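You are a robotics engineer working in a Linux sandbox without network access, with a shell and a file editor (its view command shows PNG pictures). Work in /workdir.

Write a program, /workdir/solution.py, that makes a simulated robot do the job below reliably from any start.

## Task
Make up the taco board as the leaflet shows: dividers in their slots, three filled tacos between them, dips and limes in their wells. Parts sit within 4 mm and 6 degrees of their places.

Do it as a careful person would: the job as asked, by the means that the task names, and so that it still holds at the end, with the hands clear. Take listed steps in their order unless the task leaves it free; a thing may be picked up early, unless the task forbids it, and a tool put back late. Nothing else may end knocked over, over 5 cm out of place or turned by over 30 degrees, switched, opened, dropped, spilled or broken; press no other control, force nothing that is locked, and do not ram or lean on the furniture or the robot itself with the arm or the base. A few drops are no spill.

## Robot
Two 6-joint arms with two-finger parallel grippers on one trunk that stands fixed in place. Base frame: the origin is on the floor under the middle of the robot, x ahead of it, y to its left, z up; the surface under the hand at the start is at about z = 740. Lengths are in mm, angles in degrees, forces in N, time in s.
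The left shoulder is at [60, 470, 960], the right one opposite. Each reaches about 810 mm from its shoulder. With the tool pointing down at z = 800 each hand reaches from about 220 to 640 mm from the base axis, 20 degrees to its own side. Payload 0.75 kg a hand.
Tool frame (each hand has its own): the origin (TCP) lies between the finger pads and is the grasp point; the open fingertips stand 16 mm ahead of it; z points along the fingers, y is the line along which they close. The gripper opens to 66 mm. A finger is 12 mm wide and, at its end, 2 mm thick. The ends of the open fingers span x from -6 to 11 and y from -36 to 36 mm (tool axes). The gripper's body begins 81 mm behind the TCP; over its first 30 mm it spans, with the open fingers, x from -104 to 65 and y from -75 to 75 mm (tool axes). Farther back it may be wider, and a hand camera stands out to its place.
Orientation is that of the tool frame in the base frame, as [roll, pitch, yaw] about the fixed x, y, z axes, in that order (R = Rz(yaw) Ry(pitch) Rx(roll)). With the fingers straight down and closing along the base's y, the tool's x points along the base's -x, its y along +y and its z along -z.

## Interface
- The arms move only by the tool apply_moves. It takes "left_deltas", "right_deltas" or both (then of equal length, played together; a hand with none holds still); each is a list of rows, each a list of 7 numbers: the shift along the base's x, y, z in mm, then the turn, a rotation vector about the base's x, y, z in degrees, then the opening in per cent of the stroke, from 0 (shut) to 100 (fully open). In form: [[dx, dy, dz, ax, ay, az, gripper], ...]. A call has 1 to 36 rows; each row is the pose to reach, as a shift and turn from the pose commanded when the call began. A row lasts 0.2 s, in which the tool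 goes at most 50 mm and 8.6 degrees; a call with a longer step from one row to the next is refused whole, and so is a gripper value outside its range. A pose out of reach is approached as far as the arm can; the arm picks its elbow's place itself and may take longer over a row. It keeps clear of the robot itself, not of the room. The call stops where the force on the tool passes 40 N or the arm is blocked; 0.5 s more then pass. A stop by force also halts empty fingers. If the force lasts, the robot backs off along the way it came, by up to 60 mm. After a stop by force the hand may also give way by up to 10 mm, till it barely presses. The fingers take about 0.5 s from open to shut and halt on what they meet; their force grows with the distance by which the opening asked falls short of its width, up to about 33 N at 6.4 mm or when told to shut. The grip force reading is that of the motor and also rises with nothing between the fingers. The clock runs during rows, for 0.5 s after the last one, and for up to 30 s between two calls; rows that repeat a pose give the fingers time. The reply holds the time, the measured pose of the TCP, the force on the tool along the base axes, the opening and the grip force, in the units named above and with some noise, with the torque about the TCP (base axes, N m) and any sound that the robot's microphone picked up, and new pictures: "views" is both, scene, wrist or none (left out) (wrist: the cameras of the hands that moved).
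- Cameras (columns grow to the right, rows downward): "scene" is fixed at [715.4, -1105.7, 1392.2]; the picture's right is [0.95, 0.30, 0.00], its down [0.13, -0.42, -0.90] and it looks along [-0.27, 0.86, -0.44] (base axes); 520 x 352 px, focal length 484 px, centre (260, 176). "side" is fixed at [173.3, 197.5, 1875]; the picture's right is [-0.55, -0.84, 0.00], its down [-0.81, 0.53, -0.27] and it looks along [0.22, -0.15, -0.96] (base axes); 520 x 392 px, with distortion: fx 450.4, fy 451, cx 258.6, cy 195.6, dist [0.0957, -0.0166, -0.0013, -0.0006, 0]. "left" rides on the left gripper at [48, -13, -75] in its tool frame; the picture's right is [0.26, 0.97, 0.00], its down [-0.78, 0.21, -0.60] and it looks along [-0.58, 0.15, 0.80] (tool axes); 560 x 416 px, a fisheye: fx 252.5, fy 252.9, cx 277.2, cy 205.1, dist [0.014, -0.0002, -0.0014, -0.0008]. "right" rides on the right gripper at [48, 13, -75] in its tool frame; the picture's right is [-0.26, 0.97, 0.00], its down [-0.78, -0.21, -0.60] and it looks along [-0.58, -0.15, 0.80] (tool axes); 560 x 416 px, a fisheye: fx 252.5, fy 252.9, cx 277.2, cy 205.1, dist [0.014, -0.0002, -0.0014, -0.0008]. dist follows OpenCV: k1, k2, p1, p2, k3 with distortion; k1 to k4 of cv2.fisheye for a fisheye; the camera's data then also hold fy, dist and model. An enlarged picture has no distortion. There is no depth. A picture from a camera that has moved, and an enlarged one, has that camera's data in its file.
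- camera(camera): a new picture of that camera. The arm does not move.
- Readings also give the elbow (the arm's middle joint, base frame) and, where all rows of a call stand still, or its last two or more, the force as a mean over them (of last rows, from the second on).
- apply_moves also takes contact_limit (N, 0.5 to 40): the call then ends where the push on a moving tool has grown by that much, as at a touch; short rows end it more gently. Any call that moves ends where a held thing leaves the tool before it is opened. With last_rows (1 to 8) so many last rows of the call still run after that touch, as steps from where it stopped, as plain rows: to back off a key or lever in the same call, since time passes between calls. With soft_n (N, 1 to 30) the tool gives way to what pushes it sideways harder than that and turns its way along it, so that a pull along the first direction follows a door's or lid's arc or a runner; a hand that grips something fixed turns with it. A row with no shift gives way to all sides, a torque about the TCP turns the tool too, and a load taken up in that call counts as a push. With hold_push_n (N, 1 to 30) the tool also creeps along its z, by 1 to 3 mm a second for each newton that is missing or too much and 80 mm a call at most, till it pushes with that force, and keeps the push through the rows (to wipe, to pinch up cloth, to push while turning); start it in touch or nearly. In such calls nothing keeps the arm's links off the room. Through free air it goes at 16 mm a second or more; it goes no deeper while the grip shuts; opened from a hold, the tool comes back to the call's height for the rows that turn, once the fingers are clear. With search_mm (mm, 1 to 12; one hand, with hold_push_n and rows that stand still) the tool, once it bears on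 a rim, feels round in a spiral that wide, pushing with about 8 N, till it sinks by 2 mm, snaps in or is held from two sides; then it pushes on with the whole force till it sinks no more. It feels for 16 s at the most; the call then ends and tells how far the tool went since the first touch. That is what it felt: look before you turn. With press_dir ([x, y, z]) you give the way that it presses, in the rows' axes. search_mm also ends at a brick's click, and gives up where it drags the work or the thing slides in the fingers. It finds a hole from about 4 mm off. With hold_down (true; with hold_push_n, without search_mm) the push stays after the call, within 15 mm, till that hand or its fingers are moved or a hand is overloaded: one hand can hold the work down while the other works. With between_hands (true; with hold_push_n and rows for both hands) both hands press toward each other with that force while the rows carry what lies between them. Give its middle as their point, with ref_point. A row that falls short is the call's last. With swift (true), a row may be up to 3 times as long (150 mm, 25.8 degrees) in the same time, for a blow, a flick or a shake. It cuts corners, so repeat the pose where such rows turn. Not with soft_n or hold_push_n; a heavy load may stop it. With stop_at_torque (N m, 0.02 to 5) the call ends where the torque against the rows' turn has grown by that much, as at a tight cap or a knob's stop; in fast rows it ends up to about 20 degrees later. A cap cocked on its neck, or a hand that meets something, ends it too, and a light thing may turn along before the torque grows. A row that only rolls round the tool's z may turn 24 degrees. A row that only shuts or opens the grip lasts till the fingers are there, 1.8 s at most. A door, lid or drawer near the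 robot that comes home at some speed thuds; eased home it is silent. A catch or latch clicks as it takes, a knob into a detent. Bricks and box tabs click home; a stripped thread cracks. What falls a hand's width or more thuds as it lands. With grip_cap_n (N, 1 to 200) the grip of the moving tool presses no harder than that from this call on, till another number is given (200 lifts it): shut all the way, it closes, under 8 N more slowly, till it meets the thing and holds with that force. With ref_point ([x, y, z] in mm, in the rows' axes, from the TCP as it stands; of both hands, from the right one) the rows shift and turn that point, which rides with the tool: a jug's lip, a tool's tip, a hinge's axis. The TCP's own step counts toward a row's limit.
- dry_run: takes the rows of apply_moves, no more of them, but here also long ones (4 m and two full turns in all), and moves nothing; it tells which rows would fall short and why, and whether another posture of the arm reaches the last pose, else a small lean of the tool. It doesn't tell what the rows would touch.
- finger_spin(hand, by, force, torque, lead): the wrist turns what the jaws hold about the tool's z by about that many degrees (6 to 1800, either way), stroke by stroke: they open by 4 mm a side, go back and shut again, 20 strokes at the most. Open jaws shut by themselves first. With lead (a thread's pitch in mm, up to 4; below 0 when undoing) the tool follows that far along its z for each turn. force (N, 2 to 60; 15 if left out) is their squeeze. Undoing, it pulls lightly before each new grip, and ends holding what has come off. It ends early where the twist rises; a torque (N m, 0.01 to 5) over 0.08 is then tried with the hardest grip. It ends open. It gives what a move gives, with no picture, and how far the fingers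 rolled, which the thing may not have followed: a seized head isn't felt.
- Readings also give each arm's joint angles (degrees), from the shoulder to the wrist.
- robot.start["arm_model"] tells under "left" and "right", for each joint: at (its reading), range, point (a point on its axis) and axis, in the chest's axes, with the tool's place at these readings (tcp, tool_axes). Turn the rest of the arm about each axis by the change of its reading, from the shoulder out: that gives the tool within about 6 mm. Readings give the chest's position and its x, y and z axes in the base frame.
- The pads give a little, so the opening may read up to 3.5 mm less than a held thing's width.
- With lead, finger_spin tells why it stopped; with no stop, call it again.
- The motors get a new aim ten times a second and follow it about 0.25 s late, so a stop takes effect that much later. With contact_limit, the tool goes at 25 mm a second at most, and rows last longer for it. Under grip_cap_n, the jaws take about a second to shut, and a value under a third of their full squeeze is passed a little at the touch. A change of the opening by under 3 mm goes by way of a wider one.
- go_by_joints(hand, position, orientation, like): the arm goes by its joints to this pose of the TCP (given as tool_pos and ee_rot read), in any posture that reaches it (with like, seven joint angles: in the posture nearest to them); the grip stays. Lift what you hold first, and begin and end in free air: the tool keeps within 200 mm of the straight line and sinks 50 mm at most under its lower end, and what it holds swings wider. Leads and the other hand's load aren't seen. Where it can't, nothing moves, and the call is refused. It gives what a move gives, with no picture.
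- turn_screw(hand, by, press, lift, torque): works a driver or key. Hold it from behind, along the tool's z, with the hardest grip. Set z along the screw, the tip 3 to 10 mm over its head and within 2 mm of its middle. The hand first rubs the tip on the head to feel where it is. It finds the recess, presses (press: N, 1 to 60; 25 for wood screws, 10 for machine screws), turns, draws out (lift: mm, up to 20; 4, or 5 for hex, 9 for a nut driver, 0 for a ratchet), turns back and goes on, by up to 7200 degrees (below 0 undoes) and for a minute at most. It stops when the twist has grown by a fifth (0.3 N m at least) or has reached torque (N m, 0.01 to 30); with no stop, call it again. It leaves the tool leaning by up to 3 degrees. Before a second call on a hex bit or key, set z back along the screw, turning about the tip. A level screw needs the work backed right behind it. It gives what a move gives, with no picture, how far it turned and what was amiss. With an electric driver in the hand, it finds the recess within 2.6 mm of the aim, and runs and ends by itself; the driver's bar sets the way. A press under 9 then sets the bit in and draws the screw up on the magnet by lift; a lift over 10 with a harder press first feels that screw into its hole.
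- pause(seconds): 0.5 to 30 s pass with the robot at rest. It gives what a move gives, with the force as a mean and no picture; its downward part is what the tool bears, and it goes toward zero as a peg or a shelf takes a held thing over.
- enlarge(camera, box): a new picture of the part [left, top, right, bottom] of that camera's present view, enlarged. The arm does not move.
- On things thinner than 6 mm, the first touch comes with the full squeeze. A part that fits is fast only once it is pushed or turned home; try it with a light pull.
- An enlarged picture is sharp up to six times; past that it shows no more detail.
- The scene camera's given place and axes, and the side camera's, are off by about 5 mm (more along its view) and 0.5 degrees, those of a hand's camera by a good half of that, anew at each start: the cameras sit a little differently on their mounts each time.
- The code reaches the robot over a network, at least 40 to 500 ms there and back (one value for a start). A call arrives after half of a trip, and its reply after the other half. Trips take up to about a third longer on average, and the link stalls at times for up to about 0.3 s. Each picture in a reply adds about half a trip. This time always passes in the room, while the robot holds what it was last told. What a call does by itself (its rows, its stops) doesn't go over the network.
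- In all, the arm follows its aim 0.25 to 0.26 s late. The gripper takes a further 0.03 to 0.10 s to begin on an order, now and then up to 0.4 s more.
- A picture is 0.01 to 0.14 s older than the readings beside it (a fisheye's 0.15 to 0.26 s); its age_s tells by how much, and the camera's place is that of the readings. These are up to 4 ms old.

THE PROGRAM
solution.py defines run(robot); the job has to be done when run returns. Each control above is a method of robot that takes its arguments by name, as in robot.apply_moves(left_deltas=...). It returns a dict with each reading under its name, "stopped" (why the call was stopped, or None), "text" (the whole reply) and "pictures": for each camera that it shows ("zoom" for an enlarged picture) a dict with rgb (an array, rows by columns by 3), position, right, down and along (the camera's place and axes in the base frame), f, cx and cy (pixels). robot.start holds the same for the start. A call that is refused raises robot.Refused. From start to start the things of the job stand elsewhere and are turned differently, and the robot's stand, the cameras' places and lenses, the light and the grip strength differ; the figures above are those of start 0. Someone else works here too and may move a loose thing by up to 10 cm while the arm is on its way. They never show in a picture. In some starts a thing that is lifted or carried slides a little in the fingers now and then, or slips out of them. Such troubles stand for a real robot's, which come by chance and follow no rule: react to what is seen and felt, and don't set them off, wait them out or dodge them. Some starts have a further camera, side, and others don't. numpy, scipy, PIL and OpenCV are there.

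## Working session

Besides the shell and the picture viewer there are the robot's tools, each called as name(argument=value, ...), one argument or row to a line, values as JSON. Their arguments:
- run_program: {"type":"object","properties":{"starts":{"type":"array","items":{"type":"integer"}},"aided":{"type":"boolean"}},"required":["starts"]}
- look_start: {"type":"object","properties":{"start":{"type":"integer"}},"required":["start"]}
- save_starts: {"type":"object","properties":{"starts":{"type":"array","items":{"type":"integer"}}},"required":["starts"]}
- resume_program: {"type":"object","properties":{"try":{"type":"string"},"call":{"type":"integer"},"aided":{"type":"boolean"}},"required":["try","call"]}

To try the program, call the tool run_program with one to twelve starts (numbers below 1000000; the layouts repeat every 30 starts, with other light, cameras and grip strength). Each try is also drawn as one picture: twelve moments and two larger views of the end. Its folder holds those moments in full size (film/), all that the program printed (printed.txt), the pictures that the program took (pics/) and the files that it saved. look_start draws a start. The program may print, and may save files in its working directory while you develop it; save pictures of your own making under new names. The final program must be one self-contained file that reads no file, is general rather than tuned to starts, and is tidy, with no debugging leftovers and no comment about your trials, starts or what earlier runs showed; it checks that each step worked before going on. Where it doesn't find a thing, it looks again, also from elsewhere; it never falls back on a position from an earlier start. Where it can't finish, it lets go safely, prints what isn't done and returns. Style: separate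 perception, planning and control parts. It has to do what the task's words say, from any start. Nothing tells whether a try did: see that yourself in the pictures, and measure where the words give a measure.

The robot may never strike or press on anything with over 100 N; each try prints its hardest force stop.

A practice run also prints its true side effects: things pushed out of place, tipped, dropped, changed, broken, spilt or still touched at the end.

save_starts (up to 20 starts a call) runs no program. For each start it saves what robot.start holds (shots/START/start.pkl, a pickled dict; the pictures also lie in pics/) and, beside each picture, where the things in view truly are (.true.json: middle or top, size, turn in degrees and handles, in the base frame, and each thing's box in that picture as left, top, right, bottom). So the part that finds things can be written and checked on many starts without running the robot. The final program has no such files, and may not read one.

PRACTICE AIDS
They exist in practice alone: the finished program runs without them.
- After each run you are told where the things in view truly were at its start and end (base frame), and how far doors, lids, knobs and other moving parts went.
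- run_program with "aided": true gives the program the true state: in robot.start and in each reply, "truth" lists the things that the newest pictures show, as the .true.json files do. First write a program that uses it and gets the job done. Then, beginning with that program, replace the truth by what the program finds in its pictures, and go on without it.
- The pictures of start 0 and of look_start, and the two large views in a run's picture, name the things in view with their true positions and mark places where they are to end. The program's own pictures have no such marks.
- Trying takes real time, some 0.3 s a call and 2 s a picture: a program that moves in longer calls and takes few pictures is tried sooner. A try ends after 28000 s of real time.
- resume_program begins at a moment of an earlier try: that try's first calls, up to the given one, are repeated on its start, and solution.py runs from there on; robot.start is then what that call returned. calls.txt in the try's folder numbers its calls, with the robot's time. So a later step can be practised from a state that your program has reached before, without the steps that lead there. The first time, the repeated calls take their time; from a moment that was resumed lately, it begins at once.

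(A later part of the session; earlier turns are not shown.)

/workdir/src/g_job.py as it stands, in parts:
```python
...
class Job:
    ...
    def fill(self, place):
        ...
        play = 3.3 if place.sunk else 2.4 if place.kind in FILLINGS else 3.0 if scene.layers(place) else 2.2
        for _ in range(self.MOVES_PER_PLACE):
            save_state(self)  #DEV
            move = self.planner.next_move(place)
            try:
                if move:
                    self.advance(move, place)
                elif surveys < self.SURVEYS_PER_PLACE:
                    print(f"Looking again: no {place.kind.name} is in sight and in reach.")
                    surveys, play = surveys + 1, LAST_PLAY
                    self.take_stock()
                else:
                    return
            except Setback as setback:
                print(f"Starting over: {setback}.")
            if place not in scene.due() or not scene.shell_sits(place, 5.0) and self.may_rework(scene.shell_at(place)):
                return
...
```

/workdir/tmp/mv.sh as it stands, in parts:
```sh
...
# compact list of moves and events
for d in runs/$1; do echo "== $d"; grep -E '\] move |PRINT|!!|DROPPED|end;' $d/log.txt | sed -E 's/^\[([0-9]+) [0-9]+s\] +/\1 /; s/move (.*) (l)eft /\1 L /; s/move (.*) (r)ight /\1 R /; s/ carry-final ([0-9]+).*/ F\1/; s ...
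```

run_program(
  starts=[320,321,322,323,354,325,326,327,328,329,334,347],
)

```text
start 320: the program ran to its end; ended at 1288 s after 368 calls; force stops 0; side effects: none; picture: runs/029_start320/film.png
truly, at the start (base frame, mm): taco board middle [472.0, 196.0, 752.0], turned -90.0 degrees; taco divider middle [359.0, 618.0, 766.0], turned -90.0 degrees; taco divider middle [359.0, 558.0, 766.0], turned -90.0 degrees; taco divider middle [359.0, 498.0, 766.0], turned -90.0 degrees; taco divider middle [341.0, 421.0, 766.0], turned 62.0 degrees; stand-up shell middle [519.0, 613.0, 774.0], turned -90.0 degrees; taco meat portion middle [292.0, 105.0, 750.0], turned -151.0 degrees; cheese stick middle [429.0, -28.0, 750.0], turned -90.0 degrees; tomato slice middle [420.0, -145.0, 750.0], turned 111.0 degrees; stand-up shell middle [519.0, 528.0, 774.0], turned -90.0 degrees; taco meat portion middle [555.0, -40.0, 754.0], turned -145.0 degrees; cheese stick middle [429.0, -84.0, 750.0], turned -90.0 degrees; avocado slice middle [249.0, -30.0, 746.0], turned 173.0 degrees; stand-up shell middle [519.0, 443.0, 774.0], turned -90.0 degrees; taco meat portion middle [575.0, -174.0, 754.0], turned 172.0 degrees; cheese stick middle [437.0, -325.0, 746.0], turned 146.0 degrees
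truly, at the end (base frame, mm): taco board middle [472.0, 196.0, 752.0], turned -90.0 degrees; taco divider middle [505.0, 195.0, 776.0], turned -90.0 degrees; taco divider middle [506.0, 263.0, 776.0], turned -91.0 degrees; taco divider middle [506.0, 331.0, 776.0], turned -91.0 degrees; taco divider middle [504.0, 128.0, 776.0], turned 90.0 degrees; stand-up shell middle [506.0, 160.0, 794.0], turned -89.0 degrees; taco meat portion middle [505.0, 297.0, 777.0], turned -90.0 degrees; cheese stick middle [506.0, 298.0, 793.0], turned -90.0 degrees; tomato slice middle [505.0, 297.0, 805.0], turned -91.0 degrees; stand-up shell middle [506.0, 297.0, 794.0], turned -91.0 degrees; taco meat portion middle [506.0, 229.0, 777.0], turned -91.0 degrees; cheese stick middle [507.0, 161.0, 793.0], turned 89.0 degrees; avocado slice middle [505.0, 230.0, 805.0], turned -91.0 degrees; stand-up shell middle [506.0, 230.0, 794.0], turned -90.0 degrees; taco meat portion middle [505.0, 160.0, 777.0], turned -89.0 degrees; cheese stick middle [505.0, 229.0, 793.0], turned 89.0 degrees

start 321: the program ran to its end; ended at 1564 s after 441 calls; force stops 0; side effects: none; picture: runs/029_start321/film.png
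truly, at the start (base frame, mm): taco board middle [473.0, 92.0, 752.0], turned -90.0 degrees; taco divider middle [355.0, 507.0, 766.0], turned -90.0 degrees; taco divider middle [376.0, 436.0, 766.0], turned 122.0 degrees; taco divider middle [355.0, 387.0, 766.0], turned -90.0 degrees; taco divider middle [355.0, 327.0, 766.0], turned -90.0 degrees; stand-up shell middle [335.0, 640.0, 770.0], turned -88.0 degrees; taco meat portion middle [696.0, -181.0, 750.0], turned -18.0 degrees; cheese stick middle [313.0, -320.0, 750.0], turned -153.0 degrees; tomato slice middle [454.0, -236.0, 750.0], turned 102.0 degrees; stand-up shell middle [515.0, 417.0, 774.0], turned -90.0 degrees; taco meat portion middle [547.0, -184.0, 754.0], turned -90.0 degrees; cheese stick middle [429.0, -184.0, 750.0], turned -90.0 degrees; avocado slice middle [323.0, -136.0, 750.0], turned -106.0 degrees; stand-up shell middle [515.0, 332.0, 774.0], turned -90.0 degrees; taco meat portion middle [547.0, -240.0, 754.0], turned -90.0 degrees; cheese stick middle [268.0, 29.0, 746.0], turned -18.0 degrees
truly, at the end (base frame, mm): taco board middle [476.0, 91.0, 752.0], turned -89.0 degrees; taco divider middle [506.0, 227.0, 776.0], turned -89.0 degrees; taco divider middle [509.0, 91.0, 776.0], turned 91.0 degrees; taco divider middle [510.0, 23.0, 776.0], turned -89.0 degrees; taco divider middle [507.0, 159.0, 776.0], turned -89.0 degrees; stand-up shell middle [511.0, 55.0, 794.0], turned -88.0 degrees; taco meat portion middle [508.0, 56.0, 777.0], turned 91.0 degrees; cheese stick middle [511.0, 57.0, 793.0], turned 92.0 degrees; tomato slice middle [504.0, 193.0, 805.0], turned -89.0 degrees; stand-up shell middle [506.0, 194.0, 794.0], turned -89.0 degrees; taco meat portion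 middle [507.0, 125.0, 777.0], turned 92.0 degrees; cheese stick middle [508.0, 127.0, 793.0], turned 91.0 degrees; avocado slice middle [509.0, 127.0, 805.0], turned -89.0 degrees; stand-up shell middle [508.0, 126.0, 794.0], turned -89.0 degrees; taco meat portion middle [506.0, 193.0, 777.0], turned 91.0 degrees; cheese stick middle [506.0, 192.0, 793.0], turned 92.0 degrees

start 322: the program ran to its end; ended at 1359 s after 374 calls; force stops 0; side effects: none; picture: runs/029_start322/film.png
truly, at the start (base frame, mm): taco board middle [504.0, 150.0, 752.0], turned -90.0 degrees; taco divider middle [409.0, 568.0, 766.0], turned -90.0 degrees; taco divider middle [409.0, 508.0, 766.0], turned -90.0 degrees; taco divider middle [409.0, 448.0, 766.0], turned -90.0 degrees; taco divider middle [409.0, 388.0, 766.0], turned -90.0 degrees; stand-up shell middle [509.0, 551.0, 774.0], turned -25.0 degrees; taco meat portion middle [656.0, 180.0, 750.0], turned -160.0 degrees; cheese stick middle [479.0, -78.0, 750.0], turned -90.0 degrees; tomato slice middle [296.0, -25.0, 746.0], turned 152.0 degrees; stand-up shell middle [368.0, 692.0, 770.0], turned -97.0 degrees; taco meat portion middle [597.0, -134.0, 754.0], turned -90.0 degrees; cheese stick middle [591.0, -86.0, 750.0], turned -75.0 degrees; avocado slice middle [334.0, 78.0, 746.0], turned -54.0 degrees; stand-up shell middle [642.0, 540.0, 774.0], turned 10.0 degrees; taco meat portion middle [597.0, -190.0, 754.0], turned -90.0 degrees; cheese stick middle [479.0, -190.0, 750.0], turned -90.0 degrees
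truly, at the end (base frame, mm): taco board middle [504.0, 150.0, 752.0], turned -90.0 degrees; taco divider middle [538.0, 150.0, 776.0], turned -90.0 degrees; taco divider middle [537.0, 286.0, 776.0], turned -90.0 degrees; taco divider middle [538.0, 218.0, 776.0], turned -90.0 degrees; taco divider middle [537.0, 82.0, 776.0], turned -90.0 degrees; stand-up shell middle [536.0, 183.0, 794.0], turned -90.0 degrees; taco meat portion middle [537.0, 253.0, 777.0], turned -91.0 degrees; cheese stick middle [536.0, 183.0, 793.0], turned 89.0 degrees; tomato slice middle [536.0, 253.0, 805.0], turned -89.0 degrees; stand-up shell middle [536.0, 253.0, 794.0], turned -89.0 degrees; taco meat portion middle [537.0, 116.0, 777.0], turned 90.0 degrees; cheese stick middle [539.0, 116.0, 793.0], turned 90.0 degrees; avocado slice middle [537.0, 183.0, 805.0], turned -90.0 degrees; stand-up shell middle [537.0, 116.0, 794.0], turned 90.0 degrees; taco meat portion middle [537.0, 182.0, 777.0], turned 89.0 degrees; cheese stick middle [536.0, 253.0, 793.0], turned 93.0 degrees

start 323: the program ran to its end; ended at 1720 s after 393 calls; force stops 0; side effects: none; picture: runs/029_start323/film.png
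truly, at the start (base frame, mm): taco board middle [464.0, 95.0, 752.0], turned -88.0 degrees; taco divider middle [359.0, 518.0, 766.0], turned -90.0 degrees; taco divider middle [359.0, 458.0, 766.0], turned -90.0 degrees; taco divider middle [359.0, 398.0, 766.0], turned -90.0 degrees; taco divider middle [359.0, 338.0, 766.0], turned -90.0 degrees; stand-up shell middle [519.0, 513.0, 774.0], turned -90.0 degrees; taco meat portion middle [547.0, -128.0, 754.0], turned -90.0 degrees; cheese stick middle [721.0, -184.0, 746.0], turned -115.0 degrees; tomato slice middle [292.0, 60.0, 746.0], turned 8.0 degrees; stand-up shell middle [519.0, 428.0, 774.0], turned -90.0 degrees; taco meat portion middle [539.0, -224.0, 754.0], turned -15.0 degrees; cheese stick middle [442.0, -154.0, 750.0], turned 51.0 degrees; avocado slice middle [284.0, -20.0, 746.0], turned -93.0 degrees; stand-up shell middle [519.0, 343.0, 774.0], turned -90.0 degrees; taco meat portion middle [420.0, -392.0, 750.0], turned -100.0 degrees; cheese stick middle [429.0, -240.0, 750.0], turned -90.0 degrees
truly, at the end (base frame, mm): taco board middle [467.0, 94.0, 752.0], turned -89.0 degrees; taco divider middle [500.0, 94.0, 776.0], turned -89.0 degrees; taco divider middle [498.0, 162.0, 776.0], turned -89.0 degrees; taco divider middle [497.0, 230.0, 776.0], turned -89.0 degrees; taco divider middle [501.0, 26.0, 776.0], turned -89.0 degrees; stand-up shell middle [498.0, 129.0, 794.0], turned -88.0 degrees; taco meat portion middle [497.0, 199.0, 777.0], turned -88.0 degrees; cheese stick middle [500.0, 61.0, 793.0], turned 88.0 degrees; tomato slice middle [498.0, 199.0, 805.0], turned -89.0 degrees; stand-up shell middle [498.0, 198.0, 794.0], turned -88.0 degrees; taco meat portion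 middle [498.0, 130.0, 777.0], turned -88.0 degrees; cheese stick middle [499.0, 130.0, 793.0], turned 91.0 degrees; avocado slice middle [498.0, 129.0, 805.0], turned -89.0 degrees; stand-up shell middle [501.0, 61.0, 794.0], turned -89.0 degrees; taco meat portion middle [499.0, 60.0, 777.0], turned -90.0 degrees; cheese stick middle [498.0, 197.0, 793.0], turned -88.0 degrees

start 354: the program ran to its end; ended at 865 s after 225 calls; force stops 0; side effects: none; picture: runs/029_start354/film.png
truly, at the start (base frame, mm): taco board middle [553.0, 147.0, 752.0], turned -89.0 degrees; taco divider middle [409.0, 568.0, 766.0], turned -90.0 degrees; taco divider middle [409.0, 508.0, 766.0], turned -90.0 degrees; taco divider middle [409.0, 448.0, 766.0], turned -90.0 degrees; taco divider middle [409.0, 388.0, 766.0], turned -90.0 degrees; stand-up shell middle [377.0, 670.0, 770.0], turned -68.0 degrees; taco meat portion middle [602.0, -112.0, 754.0], turned 4.0 degrees; cheese stick middle [479.0, -78.0, 750.0], turned -90.0 degrees; tomato slice middle [333.0, 213.0, 746.0], turned 111.0 degrees; stand-up shell middle [569.0, 478.0, 774.0], turned -90.0 degrees; taco meat portion middle [745.0, -230.0, 750.0], turned -152.0 degrees; cheese stick middle [331.0, 107.0, 746.0], turned -21.0 degrees; avocado slice middle [379.0, -134.0, 750.0], turned -90.0 degrees; stand-up shell middle [553.0, 401.0, 774.0], turned -102.0 degrees; taco meat portion middle [538.0, -166.0, 754.0], turned 16.0 degrees; cheese stick middle [443.0, -195.0, 750.0], turned 105.0 degrees
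truly, at the end (base frame, mm): taco board middle [554.0, 146.0, 752.0], turned -88.0 degrees; taco divider middle [583.0, 283.0, 776.0], turned -89.0 degrees; taco divider middle [586.0, 147.0, 776.0], turned -88.0 degrees; taco divider middle [589.0, 79.0, 776.0], turned 91.0 degrees; taco divider middle [585.0, 215.0, 776.0], turned -88.0 degrees; stand-up shell middle [588.0, 113.0, 794.0], turned -88.0 degrees; taco meat portion middle [586.0, 181.0, 777.0], turned 92.0 degrees; cheese stick middle [478.0, -78.0, 750.0], turned -90.0 degrees; tomato slice middle [333.0, 213.0, 746.0], turned 111.0 degrees; stand-up shell middle [586.0, 182.0, 794.0], turned -88.0 degrees; taco meat portion middle [753.0, -227.0, 750.0], turned -154.0 degrees; cheese stick middle [331.0, 107.0, 746.0], turned -21.0 degrees; avocado slice middle [378.0, -134.0, 750.0], turned -90.0 degrees; stand-up shell middle [584.0, 249.0, 794.0], turned -89.0 degrees; taco meat portion middle [584.0, 247.0, 777.0], turned 91.0 degrees; cheese stick middle [442.0, -195.0, 750.0], turned 105.0 degrees

start 325: the program ran to its end; ended at 1735 s after 442 calls; force stops 0; side effects: none; picture: runs/029_start325/film.png
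truly, at the start (base frame, mm): taco board middle [500.0, 107.0, 752.0], turned -88.0 degrees; taco divider middle [409.0, 518.0, 766.0], turned -90.0 degrees; taco divider middle [409.0, 458.0, 766.0], turned -90.0 degrees; taco divider middle [409.0, 398.0, 766.0], turned -90.0 degrees; taco divider middle [436.0, 336.0, 766.0], turned 79.0 degrees; stand-up shell middle [569.0, 513.0, 774.0], turned -90.0 degrees; taco meat portion middle [564.0, -85.0, 754.0], turned -88.0 degrees; cheese stick middle [322.0, 9.0, 746.0], turned -19.0 degrees; tomato slice middle [470.0, -282.0, 750.0], turned 151.0 degrees; stand-up shell middle [569.0, 428.0, 774.0], turned -90.0 degrees; taco meat portion middle [597.0, -164.0, 754.0], turned -90.0 degrees; cheese stick middle [479.0, -164.0, 750.0], turned -90.0 degrees; avocado slice middle [386.0, -189.0, 750.0], turned 65.0 degrees; stand-up shell middle [569.0, 343.0, 774.0], turned -90.0 degrees; taco meat portion middle [597.0, -220.0, 754.0], turned -90.0 degrees; cheese stick middle [479.0, -220.0, 750.0], turned -90.0 degrees
truly, at the end (base frame, mm): taco board middle [500.0, 107.0, 752.0], turned -88.0 degrees; taco divider middle [534.0, 108.0, 776.0], turned -88.0 degrees; taco divider middle [536.0, 40.0, 776.0], turned -88.0 degrees; taco divider middle [531.0, 175.0, 776.0], turned -88.0 degrees; taco divider middle [529.0, 243.0, 776.0], turned 92.0 degrees; stand-up shell middle [533.0, 141.0, 794.0], turned -88.0 degrees; taco meat portion middle [536.0, 75.0, 777.0], turned -88.0 degrees; cheese stick middle [531.0, 209.0, 793.0], turned 88.0 degrees; tomato slice middle [529.0, 212.0, 805.0], turned -88.0 degrees; stand-up shell middle [531.0, 211.0, 794.0], turned -88.0 degrees; taco meat portion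 middle [530.0, 211.0, 777.0], turned 93.0 degrees; cheese stick middle [534.0, 72.0, 793.0], turned 90.0 degrees; avocado slice middle [532.0, 142.0, 805.0], turned -89.0 degrees; stand-up shell middle [535.0, 73.0, 794.0], turned -88.0 degrees; taco meat portion middle [533.0, 142.0, 777.0], turned -87.0 degrees; cheese stick middle [533.0, 141.0, 793.0], turned 92.0 degrees

start 326: the program ran to its end; ended at 1347 s after 369 calls; force stops 0; side effects: none; picture: runs/029_start326/film.png
truly, at the start (base frame, mm): taco board middle [493.0, 147.0, 752.0], turned -88.0 degrees; taco divider middle [392.0, 554.0, 766.0], turned 110.0 degrees; taco divider middle [359.0, 508.0, 766.0], turned -90.0 degrees; taco divider middle [359.0, 448.0, 766.0], turned -90.0 degrees; taco divider middle [359.0, 388.0, 766.0], turned -90.0 degrees; stand-up shell middle [355.0, 690.0, 770.0], turned 105.0 degrees; taco meat portion middle [415.0, -76.0, 754.0], turned 101.0 degrees; cheese stick middle [427.0, -177.0, 750.0], turned -163.0 degrees; tomato slice middle [425.0, -367.0, 746.0], turned 84.0 degrees; stand-up shell middle [519.0, 478.0, 774.0], turned -90.0 degrees; taco meat portion middle [547.0, -134.0, 754.0], turned -90.0 degrees; cheese stick middle [659.0, -128.0, 746.0], turned 10.0 degrees; avocado slice middle [275.0, 188.0, 746.0], turned -11.0 degrees; stand-up shell middle [519.0, 393.0, 774.0], turned -90.0 degrees; taco meat portion middle [544.0, -75.0, 754.0], turned -72.0 degrees; cheese stick middle [317.0, -390.0, 746.0], turned -44.0 degrees
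truly, at the end (base frame, mm): taco board middle [494.0, 147.0, 752.0], turned -88.0 degrees; taco divider middle [522.0, 284.0, 776.0], turned 93.0 degrees; taco divider middle [527.0, 147.0, 776.0], turned -88.0 degrees; taco divider middle [525.0, 216.0, 776.0], turned -88.0 degrees; taco divider middle [530.0, 79.0, 776.0], turned -88.0 degrees; stand-up shell middle [529.0, 111.0, 794.0], turned 92.0 degrees; taco meat portion middle [522.0, 249.0, 777.0], turned -92.0 degrees; cheese stick middle [525.0, 249.0, 793.0], turned -89.0 degrees; tomato slice middle [528.0, 112.0, 805.0], turned -88.0 degrees; stand-up shell middle [523.0, 249.0, 794.0], turned -90.0 degrees; taco meat portion middle [525.0, 181.0, 777.0], turned 92.0 degrees; cheese stick middle [529.0, 113.0, 793.0], turned 93.0 degrees; avocado slice middle [524.0, 182.0, 805.0], turned -89.0 degrees; stand-up shell middle [525.0, 182.0, 794.0], turned -88.0 degrees; taco meat portion middle [529.0, 113.0, 777.0], turned 92.0 degrees; cheese stick middle [526.0, 181.0, 793.0], turned 92.0 degrees

start 327: the program ran to its end; ended at 1542 s after 416 calls; force stops 0; side effects: none; picture: runs/029_start327/film.png
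truly, at the start (base frame, mm): taco board middle [415.0, 148.0, 752.0], turned -93.0 degrees; taco divider middle [309.0, 568.0, 766.0], turned -90.0 degrees; taco divider middle [309.0, 508.0, 766.0], turned -90.0 degrees; taco divider middle [295.0, 444.0, 766.0], turned 144.0 degrees; taco divider middle [309.0, 388.0, 766.0], turned -90.0 degrees; stand-up shell middle [469.0, 563.0, 774.0], turned -90.0 degrees; taco meat portion middle [473.0, -232.0, 754.0], turned 94.0 degrees; cheese stick middle [234.0, 152.0, 746.0], turned -113.0 degrees; tomato slice middle [237.0, 76.0, 746.0], turned -104.0 degrees; stand-up shell middle [479.0, 462.0, 774.0], turned 94.0 degrees; taco meat portion middle [497.0, -134.0, 754.0], turned -90.0 degrees; cheese stick middle [238.0, -5.0, 746.0], turned 83.0 degrees; avocado slice middle [396.0, -198.0, 750.0], turned -180.0 degrees; stand-up shell middle [469.0, 393.0, 774.0], turned -90.0 degrees; taco meat portion middle [497.0, -190.0, 754.0], turned -90.0 degrees; cheese stick middle [198.0, -170.0, 746.0], turned -178.0 degrees
truly, at the end (base frame, mm): taco board middle [415.0, 148.0, 752.0], turned -93.0 degrees; taco divider middle [455.0, 283.0, 776.0], turned -93.0 degrees; taco divider middle [444.0, 79.0, 776.0], turned -93.0 degrees; taco divider middle [448.0, 146.0, 776.0], turned 87.0 degrees; taco divider middle [451.0, 214.0, 776.0], turned -93.0 degrees; stand-up shell middle [454.0, 249.0, 794.0], turned -93.0 degrees; taco meat portion middle [446.0, 111.0, 777.0], turned -95.0 degrees; cheese stick middle [452.0, 248.0, 793.0], turned -92.0 degrees; tomato slice middle [453.0, 249.0, 805.0], turned -94.0 degrees; stand-up shell middle [446.0, 112.0, 794.0], turned 86.0 degrees; taco meat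 portion middle [456.0, 248.0, 777.0], turned -93.0 degrees; cheese stick middle [449.0, 179.0, 793.0], turned 87.0 degrees; avocado slice middle [448.0, 181.0, 805.0], turned -93.0 degrees; stand-up shell middle [450.0, 180.0, 794.0], turned -93.0 degrees; taco meat portion middle [451.0, 181.0, 777.0], turned -92.0 degrees; cheese stick middle [447.0, 111.0, 793.0], turned -93.0 degrees

start 328: the program ran to its end; ended at 1566 s after 395 calls; force stops 0; side effects: none; picture: runs/029_start328/film.png
truly, at the start (base frame, mm): taco board middle [454.0, 100.0, 752.0], turned -90.0 degrees; taco divider middle [366.0, 515.0, 766.0], turned -90.0 degrees; taco divider middle [366.0, 455.0, 766.0], turned -90.0 degrees; taco divider middle [366.0, 395.0, 766.0], turned -90.0 degrees; taco divider middle [366.0, 335.0, 766.0], turned -90.0 degrees; stand-up shell middle [526.0, 510.0, 774.0], turned -90.0 degrees; taco meat portion middle [602.0, -3.0, 750.0], turned -179.0 degrees; cheese stick middle [653.0, -184.0, 746.0], turned 18.0 degrees; tomato slice middle [421.0, -435.0, 746.0], turned 76.0 degrees; stand-up shell middle [526.0, 425.0, 774.0], turned -90.0 degrees; taco meat portion middle [477.0, -125.0, 754.0], turned -65.0 degrees; cheese stick middle [542.0, -194.0, 750.0], turned -88.0 degrees; avocado slice middle [561.0, -350.0, 750.0], turned 91.0 degrees; stand-up shell middle [526.0, 340.0, 774.0], turned -90.0 degrees; taco meat portion middle [547.0, -240.0, 754.0], turned -90.0 degrees; cheese stick middle [316.0, -303.0, 750.0], turned -134.0 degrees
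truly, at the end (base frame, mm): taco board middle [454.0, 100.0, 752.0], turned -90.0 degrees; taco divider middle [487.0, 236.0, 776.0], turned -90.0 degrees; taco divider middle [486.0, 167.0, 776.0], turned -90.0 degrees; taco divider middle [487.0, 100.0, 776.0], turned -90.0 degrees; taco divider middle [487.0, 32.0, 776.0], turned -90.0 degrees; stand-up shell middle [486.0, 202.0, 794.0], turned -90.0 degrees; taco meat portion middle [486.0, 65.0, 777.0], turned -88.0 degrees; cheese stick middle [487.0, 68.0, 793.0], turned 89.0 degrees; tomato slice middle [487.0, 201.0, 805.0], turned -90.0 degrees; stand-up shell middle [487.0, 134.0, 794.0], turned -91.0 degrees; taco meat portion middle [487.0, 202.0, 777.0], turned -90.0 degrees; cheese stick middle [488.0, 202.0, 793.0], turned -90.0 degrees; avocado slice middle [486.0, 134.0, 805.0], turned -90.0 degrees; stand-up shell middle [488.0, 66.0, 794.0], turned -90.0 degrees; taco meat portion middle [487.0, 134.0, 777.0], turned -93.0 degrees; cheese stick middle [487.0, 135.0, 793.0], turned 89.0 degrees

start 329: the program ran to its end; ended at 1888 s after 444 calls; force stops 0; side effects: none; picture: runs/029_start329/film.png
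truly, at the start (base frame, mm): taco board middle [468.0, 159.0, 752.0], turned -89.0 degrees; taco divider middle [359.0, 568.0, 766.0], turned -90.0 degrees; taco divider middle [359.0, 508.0, 766.0], turned -90.0 degrees; taco divider middle [359.0, 448.0, 766.0], turned -90.0 degrees; taco divider middle [359.0, 388.0, 766.0], turned -90.0 degrees; stand-up shell middle [418.0, 688.0, 770.0], turned 72.0 degrees; taco meat portion middle [547.0, -78.0, 754.0], turned -90.0 degrees; cheese stick middle [696.0, -154.0, 746.0], turned -107.0 degrees; tomato slice middle [284.0, 262.0, 746.0], turned 168.0 degrees; stand-up shell middle [601.0, 424.0, 774.0], turned 0.0 degrees; taco meat portion middle [547.0, -134.0, 754.0], turned -90.0 degrees; cheese stick middle [398.0, -86.0, 750.0], turned 162.0 degrees; avocado slice middle [243.0, -338.0, 746.0], turned -168.0 degrees; stand-up shell middle [490.0, 406.0, 774.0], turned 85.0 degrees; taco meat portion middle [547.0, -190.0, 754.0], turned -90.0 degrees; cheese stick middle [460.0, -126.0, 750.0], turned -5.0 degrees
truly, at the end (base frame, mm): taco board middle [468.0, 159.0, 752.0], turned -89.0 degrees; taco divider middle [500.0, 227.0, 776.0], turned -89.0 degrees; taco divider middle [500.0, 295.0, 776.0], turned -89.0 degrees; taco divider middle [501.0, 159.0, 776.0], turned -89.0 degrees; taco divider middle [503.0, 91.0, 776.0], turned -89.0 degrees; stand-up shell middle [500.0, 193.0, 794.0], turned 91.0 degrees; taco meat portion middle [502.0, 127.0, 777.0], turned -89.0 degrees; cheese stick middle [501.0, 126.0, 793.0], turned -88.0 degrees; tomato slice middle [500.0, 261.0, 805.0], turned -89.0 degrees; stand-up shell middle [502.0, 125.0, 794.0], turned 91.0 degrees; taco meat portion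 middle [500.0, 262.0, 777.0], turned -89.0 degrees; cheese stick middle [503.0, 260.0, 793.0], turned -89.0 degrees; avocado slice middle [500.0, 194.0, 805.0], turned -89.0 degrees; stand-up shell middle [501.0, 261.0, 794.0], turned 91.0 degrees; taco meat portion middle [501.0, 192.0, 777.0], turned -89.0 degrees; cheese stick middle [500.0, 193.0, 793.0], turned 91.0 degrees

start 334: the program ran to its end; ended at 1434 s after 392 calls; force stops 0; side effects: none; picture: runs/029_start334/film.png
truly, at the start (base frame, mm): taco board middle [507.0, 212.0, 752.0], turned -90.0 degrees; taco divider middle [409.0, 618.0, 766.0], turned -90.0 degrees; taco divider middle [409.0, 558.0, 766.0], turned -90.0 degrees; taco divider middle [409.0, 498.0, 766.0], turned -90.0 degrees; taco divider middle [409.0, 438.0, 766.0], turned -90.0 degrees; stand-up shell middle [569.0, 613.0, 774.0], turned -90.0 degrees; taco meat portion middle [658.0, 62.0, 750.0], turned -179.0 degrees; cheese stick middle [479.0, -28.0, 750.0], turned -90.0 degrees; tomato slice middle [339.0, 144.0, 746.0], turned -168.0 degrees; stand-up shell middle [569.0, 528.0, 774.0], turned -90.0 degrees; taco meat portion middle [614.0, -40.0, 754.0], turned 61.0 degrees; cheese stick middle [479.0, -84.0, 750.0], turned -90.0 degrees; avocado slice middle [379.0, -84.0, 750.0], turned -90.0 degrees; stand-up shell middle [569.0, 443.0, 774.0], turned -90.0 degrees; taco meat portion middle [597.0, -140.0, 754.0], turned -90.0 degrees; cheese stick middle [479.0, -140.0, 750.0], turned -90.0 degrees
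truly, at the end (base frame, mm): taco board middle [507.0, 212.0, 752.0], turned -90.0 degrees; taco divider middle [541.0, 144.0, 776.0], turned -89.0 degrees; taco divider middle [540.0, 212.0, 776.0], turned -90.0 degrees; taco divider middle [538.0, 348.0, 776.0], turned -90.0 degrees; taco divider middle [539.0, 280.0, 776.0], turned -90.0 degrees; stand-up shell middle [537.0, 178.0, 794.0], turned -90.0 degrees; taco meat portion middle [540.0, 179.0, 777.0], turned -89.0 degrees; cheese stick middle [540.0, 313.0, 793.0], turned -93.0 degrees; tomato slice middle [539.0, 315.0, 805.0], turned -90.0 degrees; stand-up shell middle [538.0, 246.0, 794.0], turned -89.0 degrees; taco meat portion middle [539.0, 247.0, 777.0], turned 92.0 degrees; cheese stick middle [538.0, 247.0, 793.0], turned -89.0 degrees; avocado slice middle [538.0, 246.0, 805.0], turned -89.0 degrees; stand-up shell middle [539.0, 315.0, 794.0], turned -89.0 degrees; taco meat portion middle [541.0, 313.0, 777.0], turned -89.0 degrees; cheese stick middle [540.0, 178.0, 793.0], turned -89.0 degrees

start 347: the program ran to its end; ended at 1399 s after 425 calls; force stops 0; side effects: none; picture: runs/029_start347/film.png
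truly, at the start (base frame, mm): taco board middle [539.0, -3.0, 752.0], turned -85.0 degrees; taco divider middle [400.0, 412.0, 766.0], turned -90.0 degrees; taco divider middle [415.0, 354.0, 766.0], turned 76.0 degrees; taco divider middle [399.0, 292.0, 766.0], turned -90.0 degrees; taco divider middle [399.0, 232.0, 766.0], turned -90.0 degrees; stand-up shell middle [560.0, 406.0, 774.0], turned -90.0 degrees; taco meat portion middle [777.0, -339.0, 750.0], turned 116.0 degrees; cheese stick middle [353.0, -144.0, 746.0], turned 100.0 degrees; tomato slice middle [468.0, -516.0, 746.0], turned 82.0 degrees; stand-up shell middle [559.0, 321.0, 774.0], turned -90.0 degrees; taco meat portion middle [597.0, -284.0, 754.0], turned -90.0 degrees; cheese stick middle [479.0, -284.0, 750.0], turned -90.0 degrees; avocado slice middle [629.0, -403.0, 750.0], turned -8.0 degrees; stand-up shell middle [559.0, 236.0, 774.0], turned -90.0 degrees; taco meat portion middle [597.0, -340.0, 754.0], turned -90.0 degrees; cheese stick middle [479.0, -340.0, 750.0], turned -90.0 degrees
truly, at the end (base frame, mm): taco board middle [539.0, -4.0, 752.0], turned -86.0 degrees; taco divider middle [572.0, -1.0, 776.0], turned 95.0 degrees; taco divider middle [562.0, 134.0, 776.0], turned 94.0 degrees; taco divider middle [577.0, -70.0, 776.0], turned 95.0 degrees; taco divider middle [567.0, 66.0, 776.0], turned -85.0 degrees; stand-up shell middle [563.0, 100.0, 794.0], turned -85.0 degrees; taco meat portion middle [572.0, -35.0, 777.0], turned 94.0 degrees; cheese stick middle [570.0, 35.0, 793.0], turned -86.0 degrees; tomato slice middle [563.0, 100.0, 805.0], turned -85.0 degrees; stand-up shell middle [576.0, -35.0, 794.0], turned 95.0 degrees; taco meat portion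 middle [568.0, 34.0, 777.0], turned 94.0 degrees; cheese stick middle [575.0, -35.0, 793.0], turned -85.0 degrees; avocado slice middle [569.0, 35.0, 805.0], turned -86.0 degrees; stand-up shell middle [569.0, 33.0, 794.0], turned -85.0 degrees; taco meat portion middle [565.0, 101.0, 777.0], turned 94.0 degrees; cheese stick middle [564.0, 101.0, 793.0], turned 95.0 degrees
```

```bash
cd /workdir; for d in runs/029_*; do echo "${d:14} $(grep -c '\] move' $d/log.txt) $(grep -E 'PRINT|!!' $d/log.txt | sed -E 's/^\[([0-9]+) [0-9]+s\] +/\1 /; s/PRINT (Looking again: )?//; s/ out of the fingers.//; s/stands otherwise than expected./SHIFTED/; s/is not where it was expected./LOST/; s/is in sight and in reach.//; s/ the / /g' | cut -c1-60 | head -22 | tr '\n' '|')"; done
```

```text
320 31 169 cheese SHIFTED|175 !! stopped in row 19 (left hand): held thing left tool; |177 cheese slipped|368 The taco board is made up.|
321 35 155 fingers missed meat.|183 a shell is no longer in its place.|242 cheese LOST|266 fingers missed tomato slice.|350 !! right hand out of reach, approached as far as arm can|356 lime can't be placed as it is held.|441 The taco board is made up.|
322 31 107 fingers missed meat.|117 !! stopped in row 11 (left hand): held thing left tool; |119 meat slipped|374 The taco board is made up.|
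323 36 126 !! stopped in row 21 (left hand): held thing left tool; |128 meat slipped|171 meat SHIFTED|173 meat SHIFTED|180 meat SHIFTED|182 meat SHIFTED|189 meat LOST|193 meat SHIFTED|393 The taco board is made up.|
325 47 61 divider LOST|67 lying divider SHIFTED|74 lying divider LOST|78 lying divider SHIFTED|92 lying divider LOST|98 divider LOST|106 divider LOST|159 meat SHIFTED|205 meat SHIFTED|229 cheese SHIFTED|244 cheese SHIFTED|270 cheese SHIFTED|281 cheese SHIFTED|334 avocado slice SHIFTED|380 lime SHIFTED|442 The taco board is made up.|
326 30 369 The taco board is made up.|
327 35 77 shell LOST|157 !! stopped in row 12 (right hand): held thing left tool;|159 meat slipped|194 fingers missed meat.|373 lime can't be placed as it is held.|416 The taco board is made up.|
328 35 207 !! stopped in row 10 (right hand): held thing left tool;|209 cheese slipped|268 tomato slice LOST|298 avocado slice SHIFTED|380 cream dip SHIFTED|395 The taco board is made up.|
329 46 173 fingers missed meat.|199 cheese LOST|228 cheese SHIFTED|316 tomato slice SHIFTED|326 lime SHIFTED|329 lime SHIFTED|335 lime SHIFTED|338 lime SHIFTED|344 upturned lime SHIFTED|345 upturned lime SHIFTED|351 upturned lime SHIFTED|354 upturned lime SHIFTED|360 lime SHIFTED|363 lime SHIFTED|369 lime SHIFTED|372 lime LOST|378 lime SHIFTED|412 fingers missed salsa dip.|444 The taco board is made up.|
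334 40 155 meat SHIFTED|160 fingers missed meat.|182 a shell is no longer in its place.|215 cheese SHIFTED|228 cheese SHIFTED|258 cheese SHIFTED|289 tomato slice SHIFTED|353 salsa dip SHIFTED|376 cream dip SHIFTED|392 The taco board is made up.|
347 30 425 The taco board is made up.|
354 14 182 meat LOST|186 meat SHIFTED|186 no meat |198 no meat |211 no meat |225 Not in place: meat, cheese, cheese, cheese, tomato slice|
```

```bash
cd /workdir; wc -l src/*; ls runs | tail -15; cat tmp/mv.sh; cat build.sh
```

```text
    93 src/a_geometry.py
   209 src/b_things.py
    86 src/c_arm.py
   353 src/d_perception.py
   462 src/d_scene.py
   509 src/e_planning.py
   147 src/f_control.py
   268 src/f_hand.py
   189 src/g_job.py
    70 src/z_dev.py
  2386 total
027_start28
027_start29
028_start25
029_start320
029_start321
029_start322
029_start323
029_start325
029_start326
029_start327
029_start328
029_start329
029_start334
029_start347
029_start354
#!/bin/bash
# compact list of moves and events
for d in runs/$1; do echo "== $d"; grep -E '\] move |PRINT|!!|DROPPED|end;' $d/log.txt | sed -E 's/^\[([0-9]+) [0-9]+s\] +/\1 /; s/move (.*) (l)eft /\1 L /; s/move (.*) (r)ight /\1 R /; s/ carry-final ([0-9]+).*/ F\1/; s/ carry ([0-9]+).*/ c\1/; s/ (drag|shove)(-f)?(inal)? ([0-9]+).*/ \1\2\4/; s/PRINT (Looking again: )?//; s/the (.*) slipped out of the fingers./SLIP/; s/^[0-9]+ DROPPED.*\ ([0-9]+)\.?[0-9]* *\]/z\1/; s/stands otherwise than expected./SHIFTED/; s/is not where it was expected./LOST/; s/is in sight and in reach.//; s/ the / /' | cut -c1-${W:-70} | tr '\n' '|'; echo; done
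#!/bin/bash
cd /workdir
if [ "$1" = final ]; then cat src/[a-y]_*.py | grep -v '#DEV' > solution.py; else cat src/[a-z]_*.py > solution.py; fi
python3 -m py_compile solution.py && wc -l solution.py
```

```bash
cd /workdir; cat src/f_hand.py
```

```text
class Hand:
    """The skills of one arm, guided by its camera."""

    HOPS = [(0, 0), (0, 0), (0, 1), (0, -1), (1.3, 0), (-1.3, 0), (2.5, 0.5), (-2.5, -0.5)]
    ROLL_BACK = 3.0  # a filling dropped from leaning fingers lands nearer to the wrist, by this times the lean's sine

    def __init__(self, robot, arm, scene):
        self.arm, self.drive, self.scene = arm, Drive(robot, arm), scene
        self.view = None
        self.load = self.hold = None

    def go(self, *legs, openings=None, look=False, free=True):
        drive = self.drive
        drive.follow(*legs, openings=openings, look=look, free=free)
        if drive.picture:
            self.view = View(self.arm, drive.joints, drive.opening, drive.picture)
        if self.load:
            kind, self.load.pose = self.load.kind, drive.pose @ inv(self.hold)
            if drive.lost_hold or drive.opening < 0.4 * GRIPS[kind].width:
                self.let_go(drive.opening + RELEASE_GAP)
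                raise Setback(f"the {kind.name} slipped out of the fingers")
        if free and (drive.stopped or norm(origin(drive.pose) - origin(legs[-1][-1])) > 25):
            drive.follow(straight(drive.pose, raised(self.arm, drive.pose, 25.0)))
            raise Setback(f"the {self.arm.side} arm was held up on its way")

    def travel(self, pose, look=True):
        self.go(route(self.arm, self.drive.pose, pose, hand_points(STROKE), self.scene.things(), 45.0),
                openings=[STROKE], look=look)
        return self.view

    def check(self, part):
        """See that a loose part stands where it is thought to; if it doesn't, it counts as lost."""
        if not self.scene.locate(part, self.view):
            self.scene.loose.remove(part)
            raise Setback(f"the {part.kind.name} is not where it was expected")

    def approach(self, move):
        """Bring the fingers just above the part, looking twice on the way; returns the pose to go down to."""
        part, drive, planned = move.part, self.drive, move.part.pose

        def room():
            return hand_room(self.arm, (part.pose @ move.grasp)[None], hand_points(move.opening), self.scene.things(part))[0]

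        def sighted():
            self.check(part)
            if abs(step_between(planned, part.pose)).max() > 6 or room() < needed:
                raise Shifted(f"the {part.kind.name} stands otherwise than expected")
            return self.scene.as_seen(part, self.view) @ move.grasp

        needed = min(room() - 2, 1.0)
        self.scene.track_around(part, self.travel(hover(planned @ move.grasp)))
        rise = shift(z=part.kind.shape.size[Z] - origin(move.grasp)[Z] + 9 + 30 * abs(move.grasp[Z, Y]))
        aim = sighted()
        drive.set_fingers(move.opening, 10.0)
        self.go(straight(drive.pose, rise @ aim), look=move.manner != "drag")
        if move.manner != "drag":
            aim = sighted()
        drive.settle(rise @ aim, 1.5)
        return aim

    def squeeze(self, grip, askew):
        """Shut the fingers; if they stall, as on the table or on a part that is askew, ease them and shut them again."""
        drive = self.drive
        drive.set_fingers(0.0, grip.force)
        if drive.opening > grip.width + 2.5:
            note("  stalled", drive.opening)  #DEV
            drive.set_fingers(drive.opening + 5)
            self.go(straight(drive.pose, shift(z=1.0 if askew else 2.5) @ drive.pose), free=False)
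            drive.set_fingers(0.0, grip.force)

    def pick(self, move):
        part, drive, grip = move.part, self.drive, GRIPS[move.part.kind]
        aim, askew = self.approach(move), not np.allclose(move.grasp, move.hold)
        self.go(straight(drive.pose, aim), free=False)
        note("  at grasp", origin(drive.pose) - origin(aim), step_between(aim, drive.pose)[3:])  #DEV
        if origin(drive.pose)[Z] < origin(aim)[Z] + 4.5:
            self.squeeze(grip, askew)
            short = origin(inv(aim) @ drive.pose)
            note("  gripped", drive.opening, short)  #DEV
            felt = next((kind for kind in (ON_SIDE[MEAT], MEAT) if abs(drive.opening - kind.shape.size[Y]) < 2.5), None)
            if felt and part.kind in (ON_SIDE[MEAT], MEAT) and part.kind is not felt:
                part.kind = felt
            elif grip.width - 7 < drive.opening < (move.opening if askew else grip.width + 4):
                self.scene.loose.remove(part)
                self.load, self.hold = part, move.hold @ shift(short[X], 0, short[Z])
                drive.expect_load(0.4)
                return
        self.let_go(move.opening)
        self.check(part)
        raise Setback(f"the fingers missed the {part.kind.name}")

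    def slide(self, aim, motion, push, play):
        """Press down at the aim and slide; as the soft arm trails, each pull aims a little farther than the last."""
        drive = self.drive
        self.go(straight(drive.pose, aim), free=False)
        note("  touch", origin(drive.pose) - origin(aim), "way", origin(motion @ drive.pose) - origin(drive.pose), heading(motion))  #DEV
        drive.expect_load(-push)
        self.go(straight(drive.pose, at_height(drive.pose, min(origin(drive.pose)[Z], origin(aim)[Z] + 2) - 0.5)), free=False)
        end, lead = motion @ drive.pose, 0.0
        along = unit((origin(end) - origin(drive.pose))[:2])
        for _ in range(6):
            self.go(straight(drive.pose, at_height(shift(*lead * along) @ end, origin(drive.pose)[Z]), 6.0), free=False)
            short = (origin(end) - origin(drive.pose))[:2] @ along
            note("  dragged", origin(drive.pose) - origin(end), origin(drive.pose)[Z] - origin(aim)[Z])  #DEV
            if drive.stopped or short < play:
                return
            lead += 0.5 * short

    def drag(self, move):
        """Slide a part that is hard to grasp to a better spot, or tip it over."""
        part, aim = move.part, self.approach(move)
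        motion = shift(*(Thing(part.kind, move.goal).middle - part.middle)[:2])
        self.slide(aim, motion, 2.0 if part.kind.shape is SLICE else 3.5, 5.0)
        part.kind, part.pose = part.kind.righted if part.kind in ON_SIDE.values() else part.kind, move.goal
        self.let_go(move.opening)

    def nudge(self, move, place):
        """Slide a filling to its place within the shell."""
        part, scene = move.part, self.scene
        aim = self.approach(move)
        scene.track_place(place, self.view)
        scene.track_layers(place, self.view)
        motion = nudge_goal(part, place, scene)[0] @ inv(part.pose)
        self.slide(aim, motion, 2.0, 0.6)
        way = origin(motion @ part.pose) - origin(part.pose)
        for layer in scene.layers(place).values():
            layer.pose = shift(*GOES_ALONG[layer.kind] * way) @ layer.pose
        part.pose = motion @ part.pose
        self.let_go(move.opening)

    def shove(self, move, place):
        """Lift a shell just off the board, with all that is in it, and set it down at the goal."""
        part, drive, scene = move.part, self.drive, self.scene
        on_board = inv(scene.board.pose) @ move.goal
        contents = [(layer, inv(part.pose) @ layer.pose) for layer in scene.contents(part)]
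        self.pick(move)
        scene.track_board(self.view, [part])
        goal = scene.board.pose @ on_board
        aim = shift(z=2.0) @ goal @ self.hold
        self.go(straight(drive.pose, aim, 6.0), free=False)
        drive.settle(aim, 0.7)
        self.release(goal, 8.0)
        self.check(part)
        for layer, within in contents:
            layer.pose = part.pose @ within

    def carry(self, goal):
        """Bring the load to a little above the goal, and see how it lies in the fingers."""
        drive, things = self.drive, self.scene.things()
        points = np.vstack([hand_points(drive.opening), apply(inv(self.hold), self.load.kind.shape.points[::3])])
        overs = shift(z=np.arange(12, 90, 3)) @ goal @ self.hold
        over = overs[np.argmax(np.minimum(clearance(overs, points, things), 13))]
        lifted = shift(z=26) @ drive.pose
        self.go(straight(drive.pose, lifted), route(self.arm, lifted, over, points, things, 38.0), look=True)
        note("  carried", origin(drive.pose) - origin(over), drive.opening)  #DEV

    def check_hold(self):
        seen = self.scene.locate_held(self.load, self.view)
        self.hold = inv(self.load.pose) @ self.view.hand
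        return seen

    def take_aim(self, place, spin):
        """From the latest view, the hand's pose at which to let go of the load at its place."""
        scene, kind = self.scene, self.load.kind
        if not self.check_hold():
            raise Setback(f"the {kind.name} has slid in the fingers")
        if not scene.track_place(place, self.view, [self.load]):
            raise BoardAstray("the board is not where it was")
        aim = scene.goal(place) @ spin @ self.hold
        if kind in FILLINGS:
            aim = shift(*-self.ROLL_BACK * aim[:2, Z]) @ aim
        rise = release_rise(kind, aim[None], scene.things())[0]
        if np.isinf(rise) or self.arm.slack(shift(z=rise) @ aim) < -1.5:
            raise Setback(f"the {kind.name} can't be placed as it is held")
        return shift(z=rise if place.sunk else max(rise, 2.0)) @ aim

    def sink(self, aim):
        """Push the load down into its hole; if it stays up on the rim, rub it round a little."""
        drive, low = self.drive, shift(z=-2.0) @ aim
        self.go(straight(drive.pose, low), free=False)
        note("  down", origin(drive.pose) - origin(aim), step_between(aim, drive.pose)[3:])  #DEV
        if origin(drive.pose)[Z] > origin(aim)[Z] + 2.5:
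            loop = circle(2.0, 8) * ([7.0, 3.0] if self.load.kind is DIVIDER else 6.0)
            x, y = self.scene.board.pose[:2, :2] @ np.vstack([loop / 2, loop, [[0, 0]]]).T
            self.go(shift(x, y) @ low, free=False)
            note("  rubbed", origin(drive.pose) - origin(aim), step_between(aim, drive.pose)[3:])  #DEV

    def lower(self, place, spin):
        """Bring the load down to its place; if it stands on its hole's rim, lift it and try again."""
        drive, gap = self.drive, shift(z=WELL_DEPTH + 4.5 if place.sunk else 0.0)
        aim = self.take_aim(place, spin)
        for hop in self.HOPS:
            near = shift(z=2.0 * (place.kind is SHELL)) @ gap @ aim
            high = shift(z=max(origin(drive.pose)[Z] - origin(near)[Z] - 5, 0)) @ near
            self.go(straight(drive.pose, high), straight(high, near), look=True)
            aim = shift(*self.scene.board.pose[:2, :2] @ hop) @ self.take_aim(place, spin)
            drive.settle(gap @ aim, 0.8)
            note("  above", origin(drive.pose) - origin(gap @ aim), step_between(aim, drive.pose)[3:], "drop", origin(aim @ inv(self.hold))[Z] - origin(self.scene.goal(place))[Z])  #DEV
            if place.sunk:
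                self.sink(aim)
            if origin(drive.pose)[Z] < origin(aim)[Z] + (3.0 if place.sunk else 5.0):
                return
        raise Setback(f"the {self.load.kind.name} does not go down into its place")

    def put_in(self, place, spin):
        self.carry(self.scene.goal(place) @ spin)
        self.lower(place, spin)
        self.release(self.scene.goal(place) @ spin, RELEASE_GAP if place.kind in FILLINGS else 8.0)

    def set_down(self, goal):
        """Stand the load on a free spot; a toppled part that has had its quarter turn counts as righted."""
        part = self.load
        self.carry(goal)
        self.check_hold()
        self.go(straight(self.drive.pose, shift(*origin(goal) - origin(part.pose)) @ self.drive.pose), free=False)
        if part.kind in TURNABLE and tilt(goal) > 80:
            change = inv(part.kind.tipped(-goal[Z, X]))
            part.kind, part.pose, goal = part.kind.righted, part.pose @ change, goal @ change
        self.release(level(part.pose, origin(goal)[Z]), 10.0)

    def release(self, pose, gap):
        part, self.load.pose = self.load, pose
        self.scene.loose.append(part)
        self.let_go(max(self.drive.opening, GRIPS[part.kind].width) + gap)

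    def let_go(self, opening):
        """Open the fingers that far, draw them out upward, and look."""
        drive, self.load = self.drive, None
        before = drive.pose  #DEV
        if opening != drive.grip:
            drive.set_fingers(opening)
        note("  opened", drive.opening, origin(drive.pose) - origin(before))  #DEV
        drive.expect_load(0.0)
        up, end = shift(z=26) @ drive.pose, hover(drive.pose)
        self.go(straight(drive.pose, up), straight(up, end, 20.0), end[None], openings=[opening, opening, STROKE], look=True)

    def unload(self, goal):
        """Stand down whatever the fingers still hold, come what may."""
        for _ in range(3):
            if self.load:
                with suppress(Setback):
                    self.set_down(goal)
        if self.load:
            self.release(grounded(self.load.pose, self.scene.things()), 10.0)

    def perform(self, move, place):
        """Carry out a move and see where the part has ended; the fingers are empty afterward in any case."""
        part, scene, source = move.part, self.scene, move.part.pose
        try:
            if move.manner == "drag":
                self.nudge(move, place) if move.final else self.drag(move)
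            elif move.manner == "shove":
                self.shove(move, place)
            else:
                spin = inv(scene.goal(place)) @ move.goal
                self.pick(move)
                self.put_in(place, spin) if move.final else self.set_down(move.goal)
        finally:
            self.unload(source)
        if move.final:
            scene.track_place(place, self.view)
            if place.sunk:
                scene.check_seat(part, self.view)
        self.check(part)
        if move.final:
            scene.track_layers(place, self.view)
```

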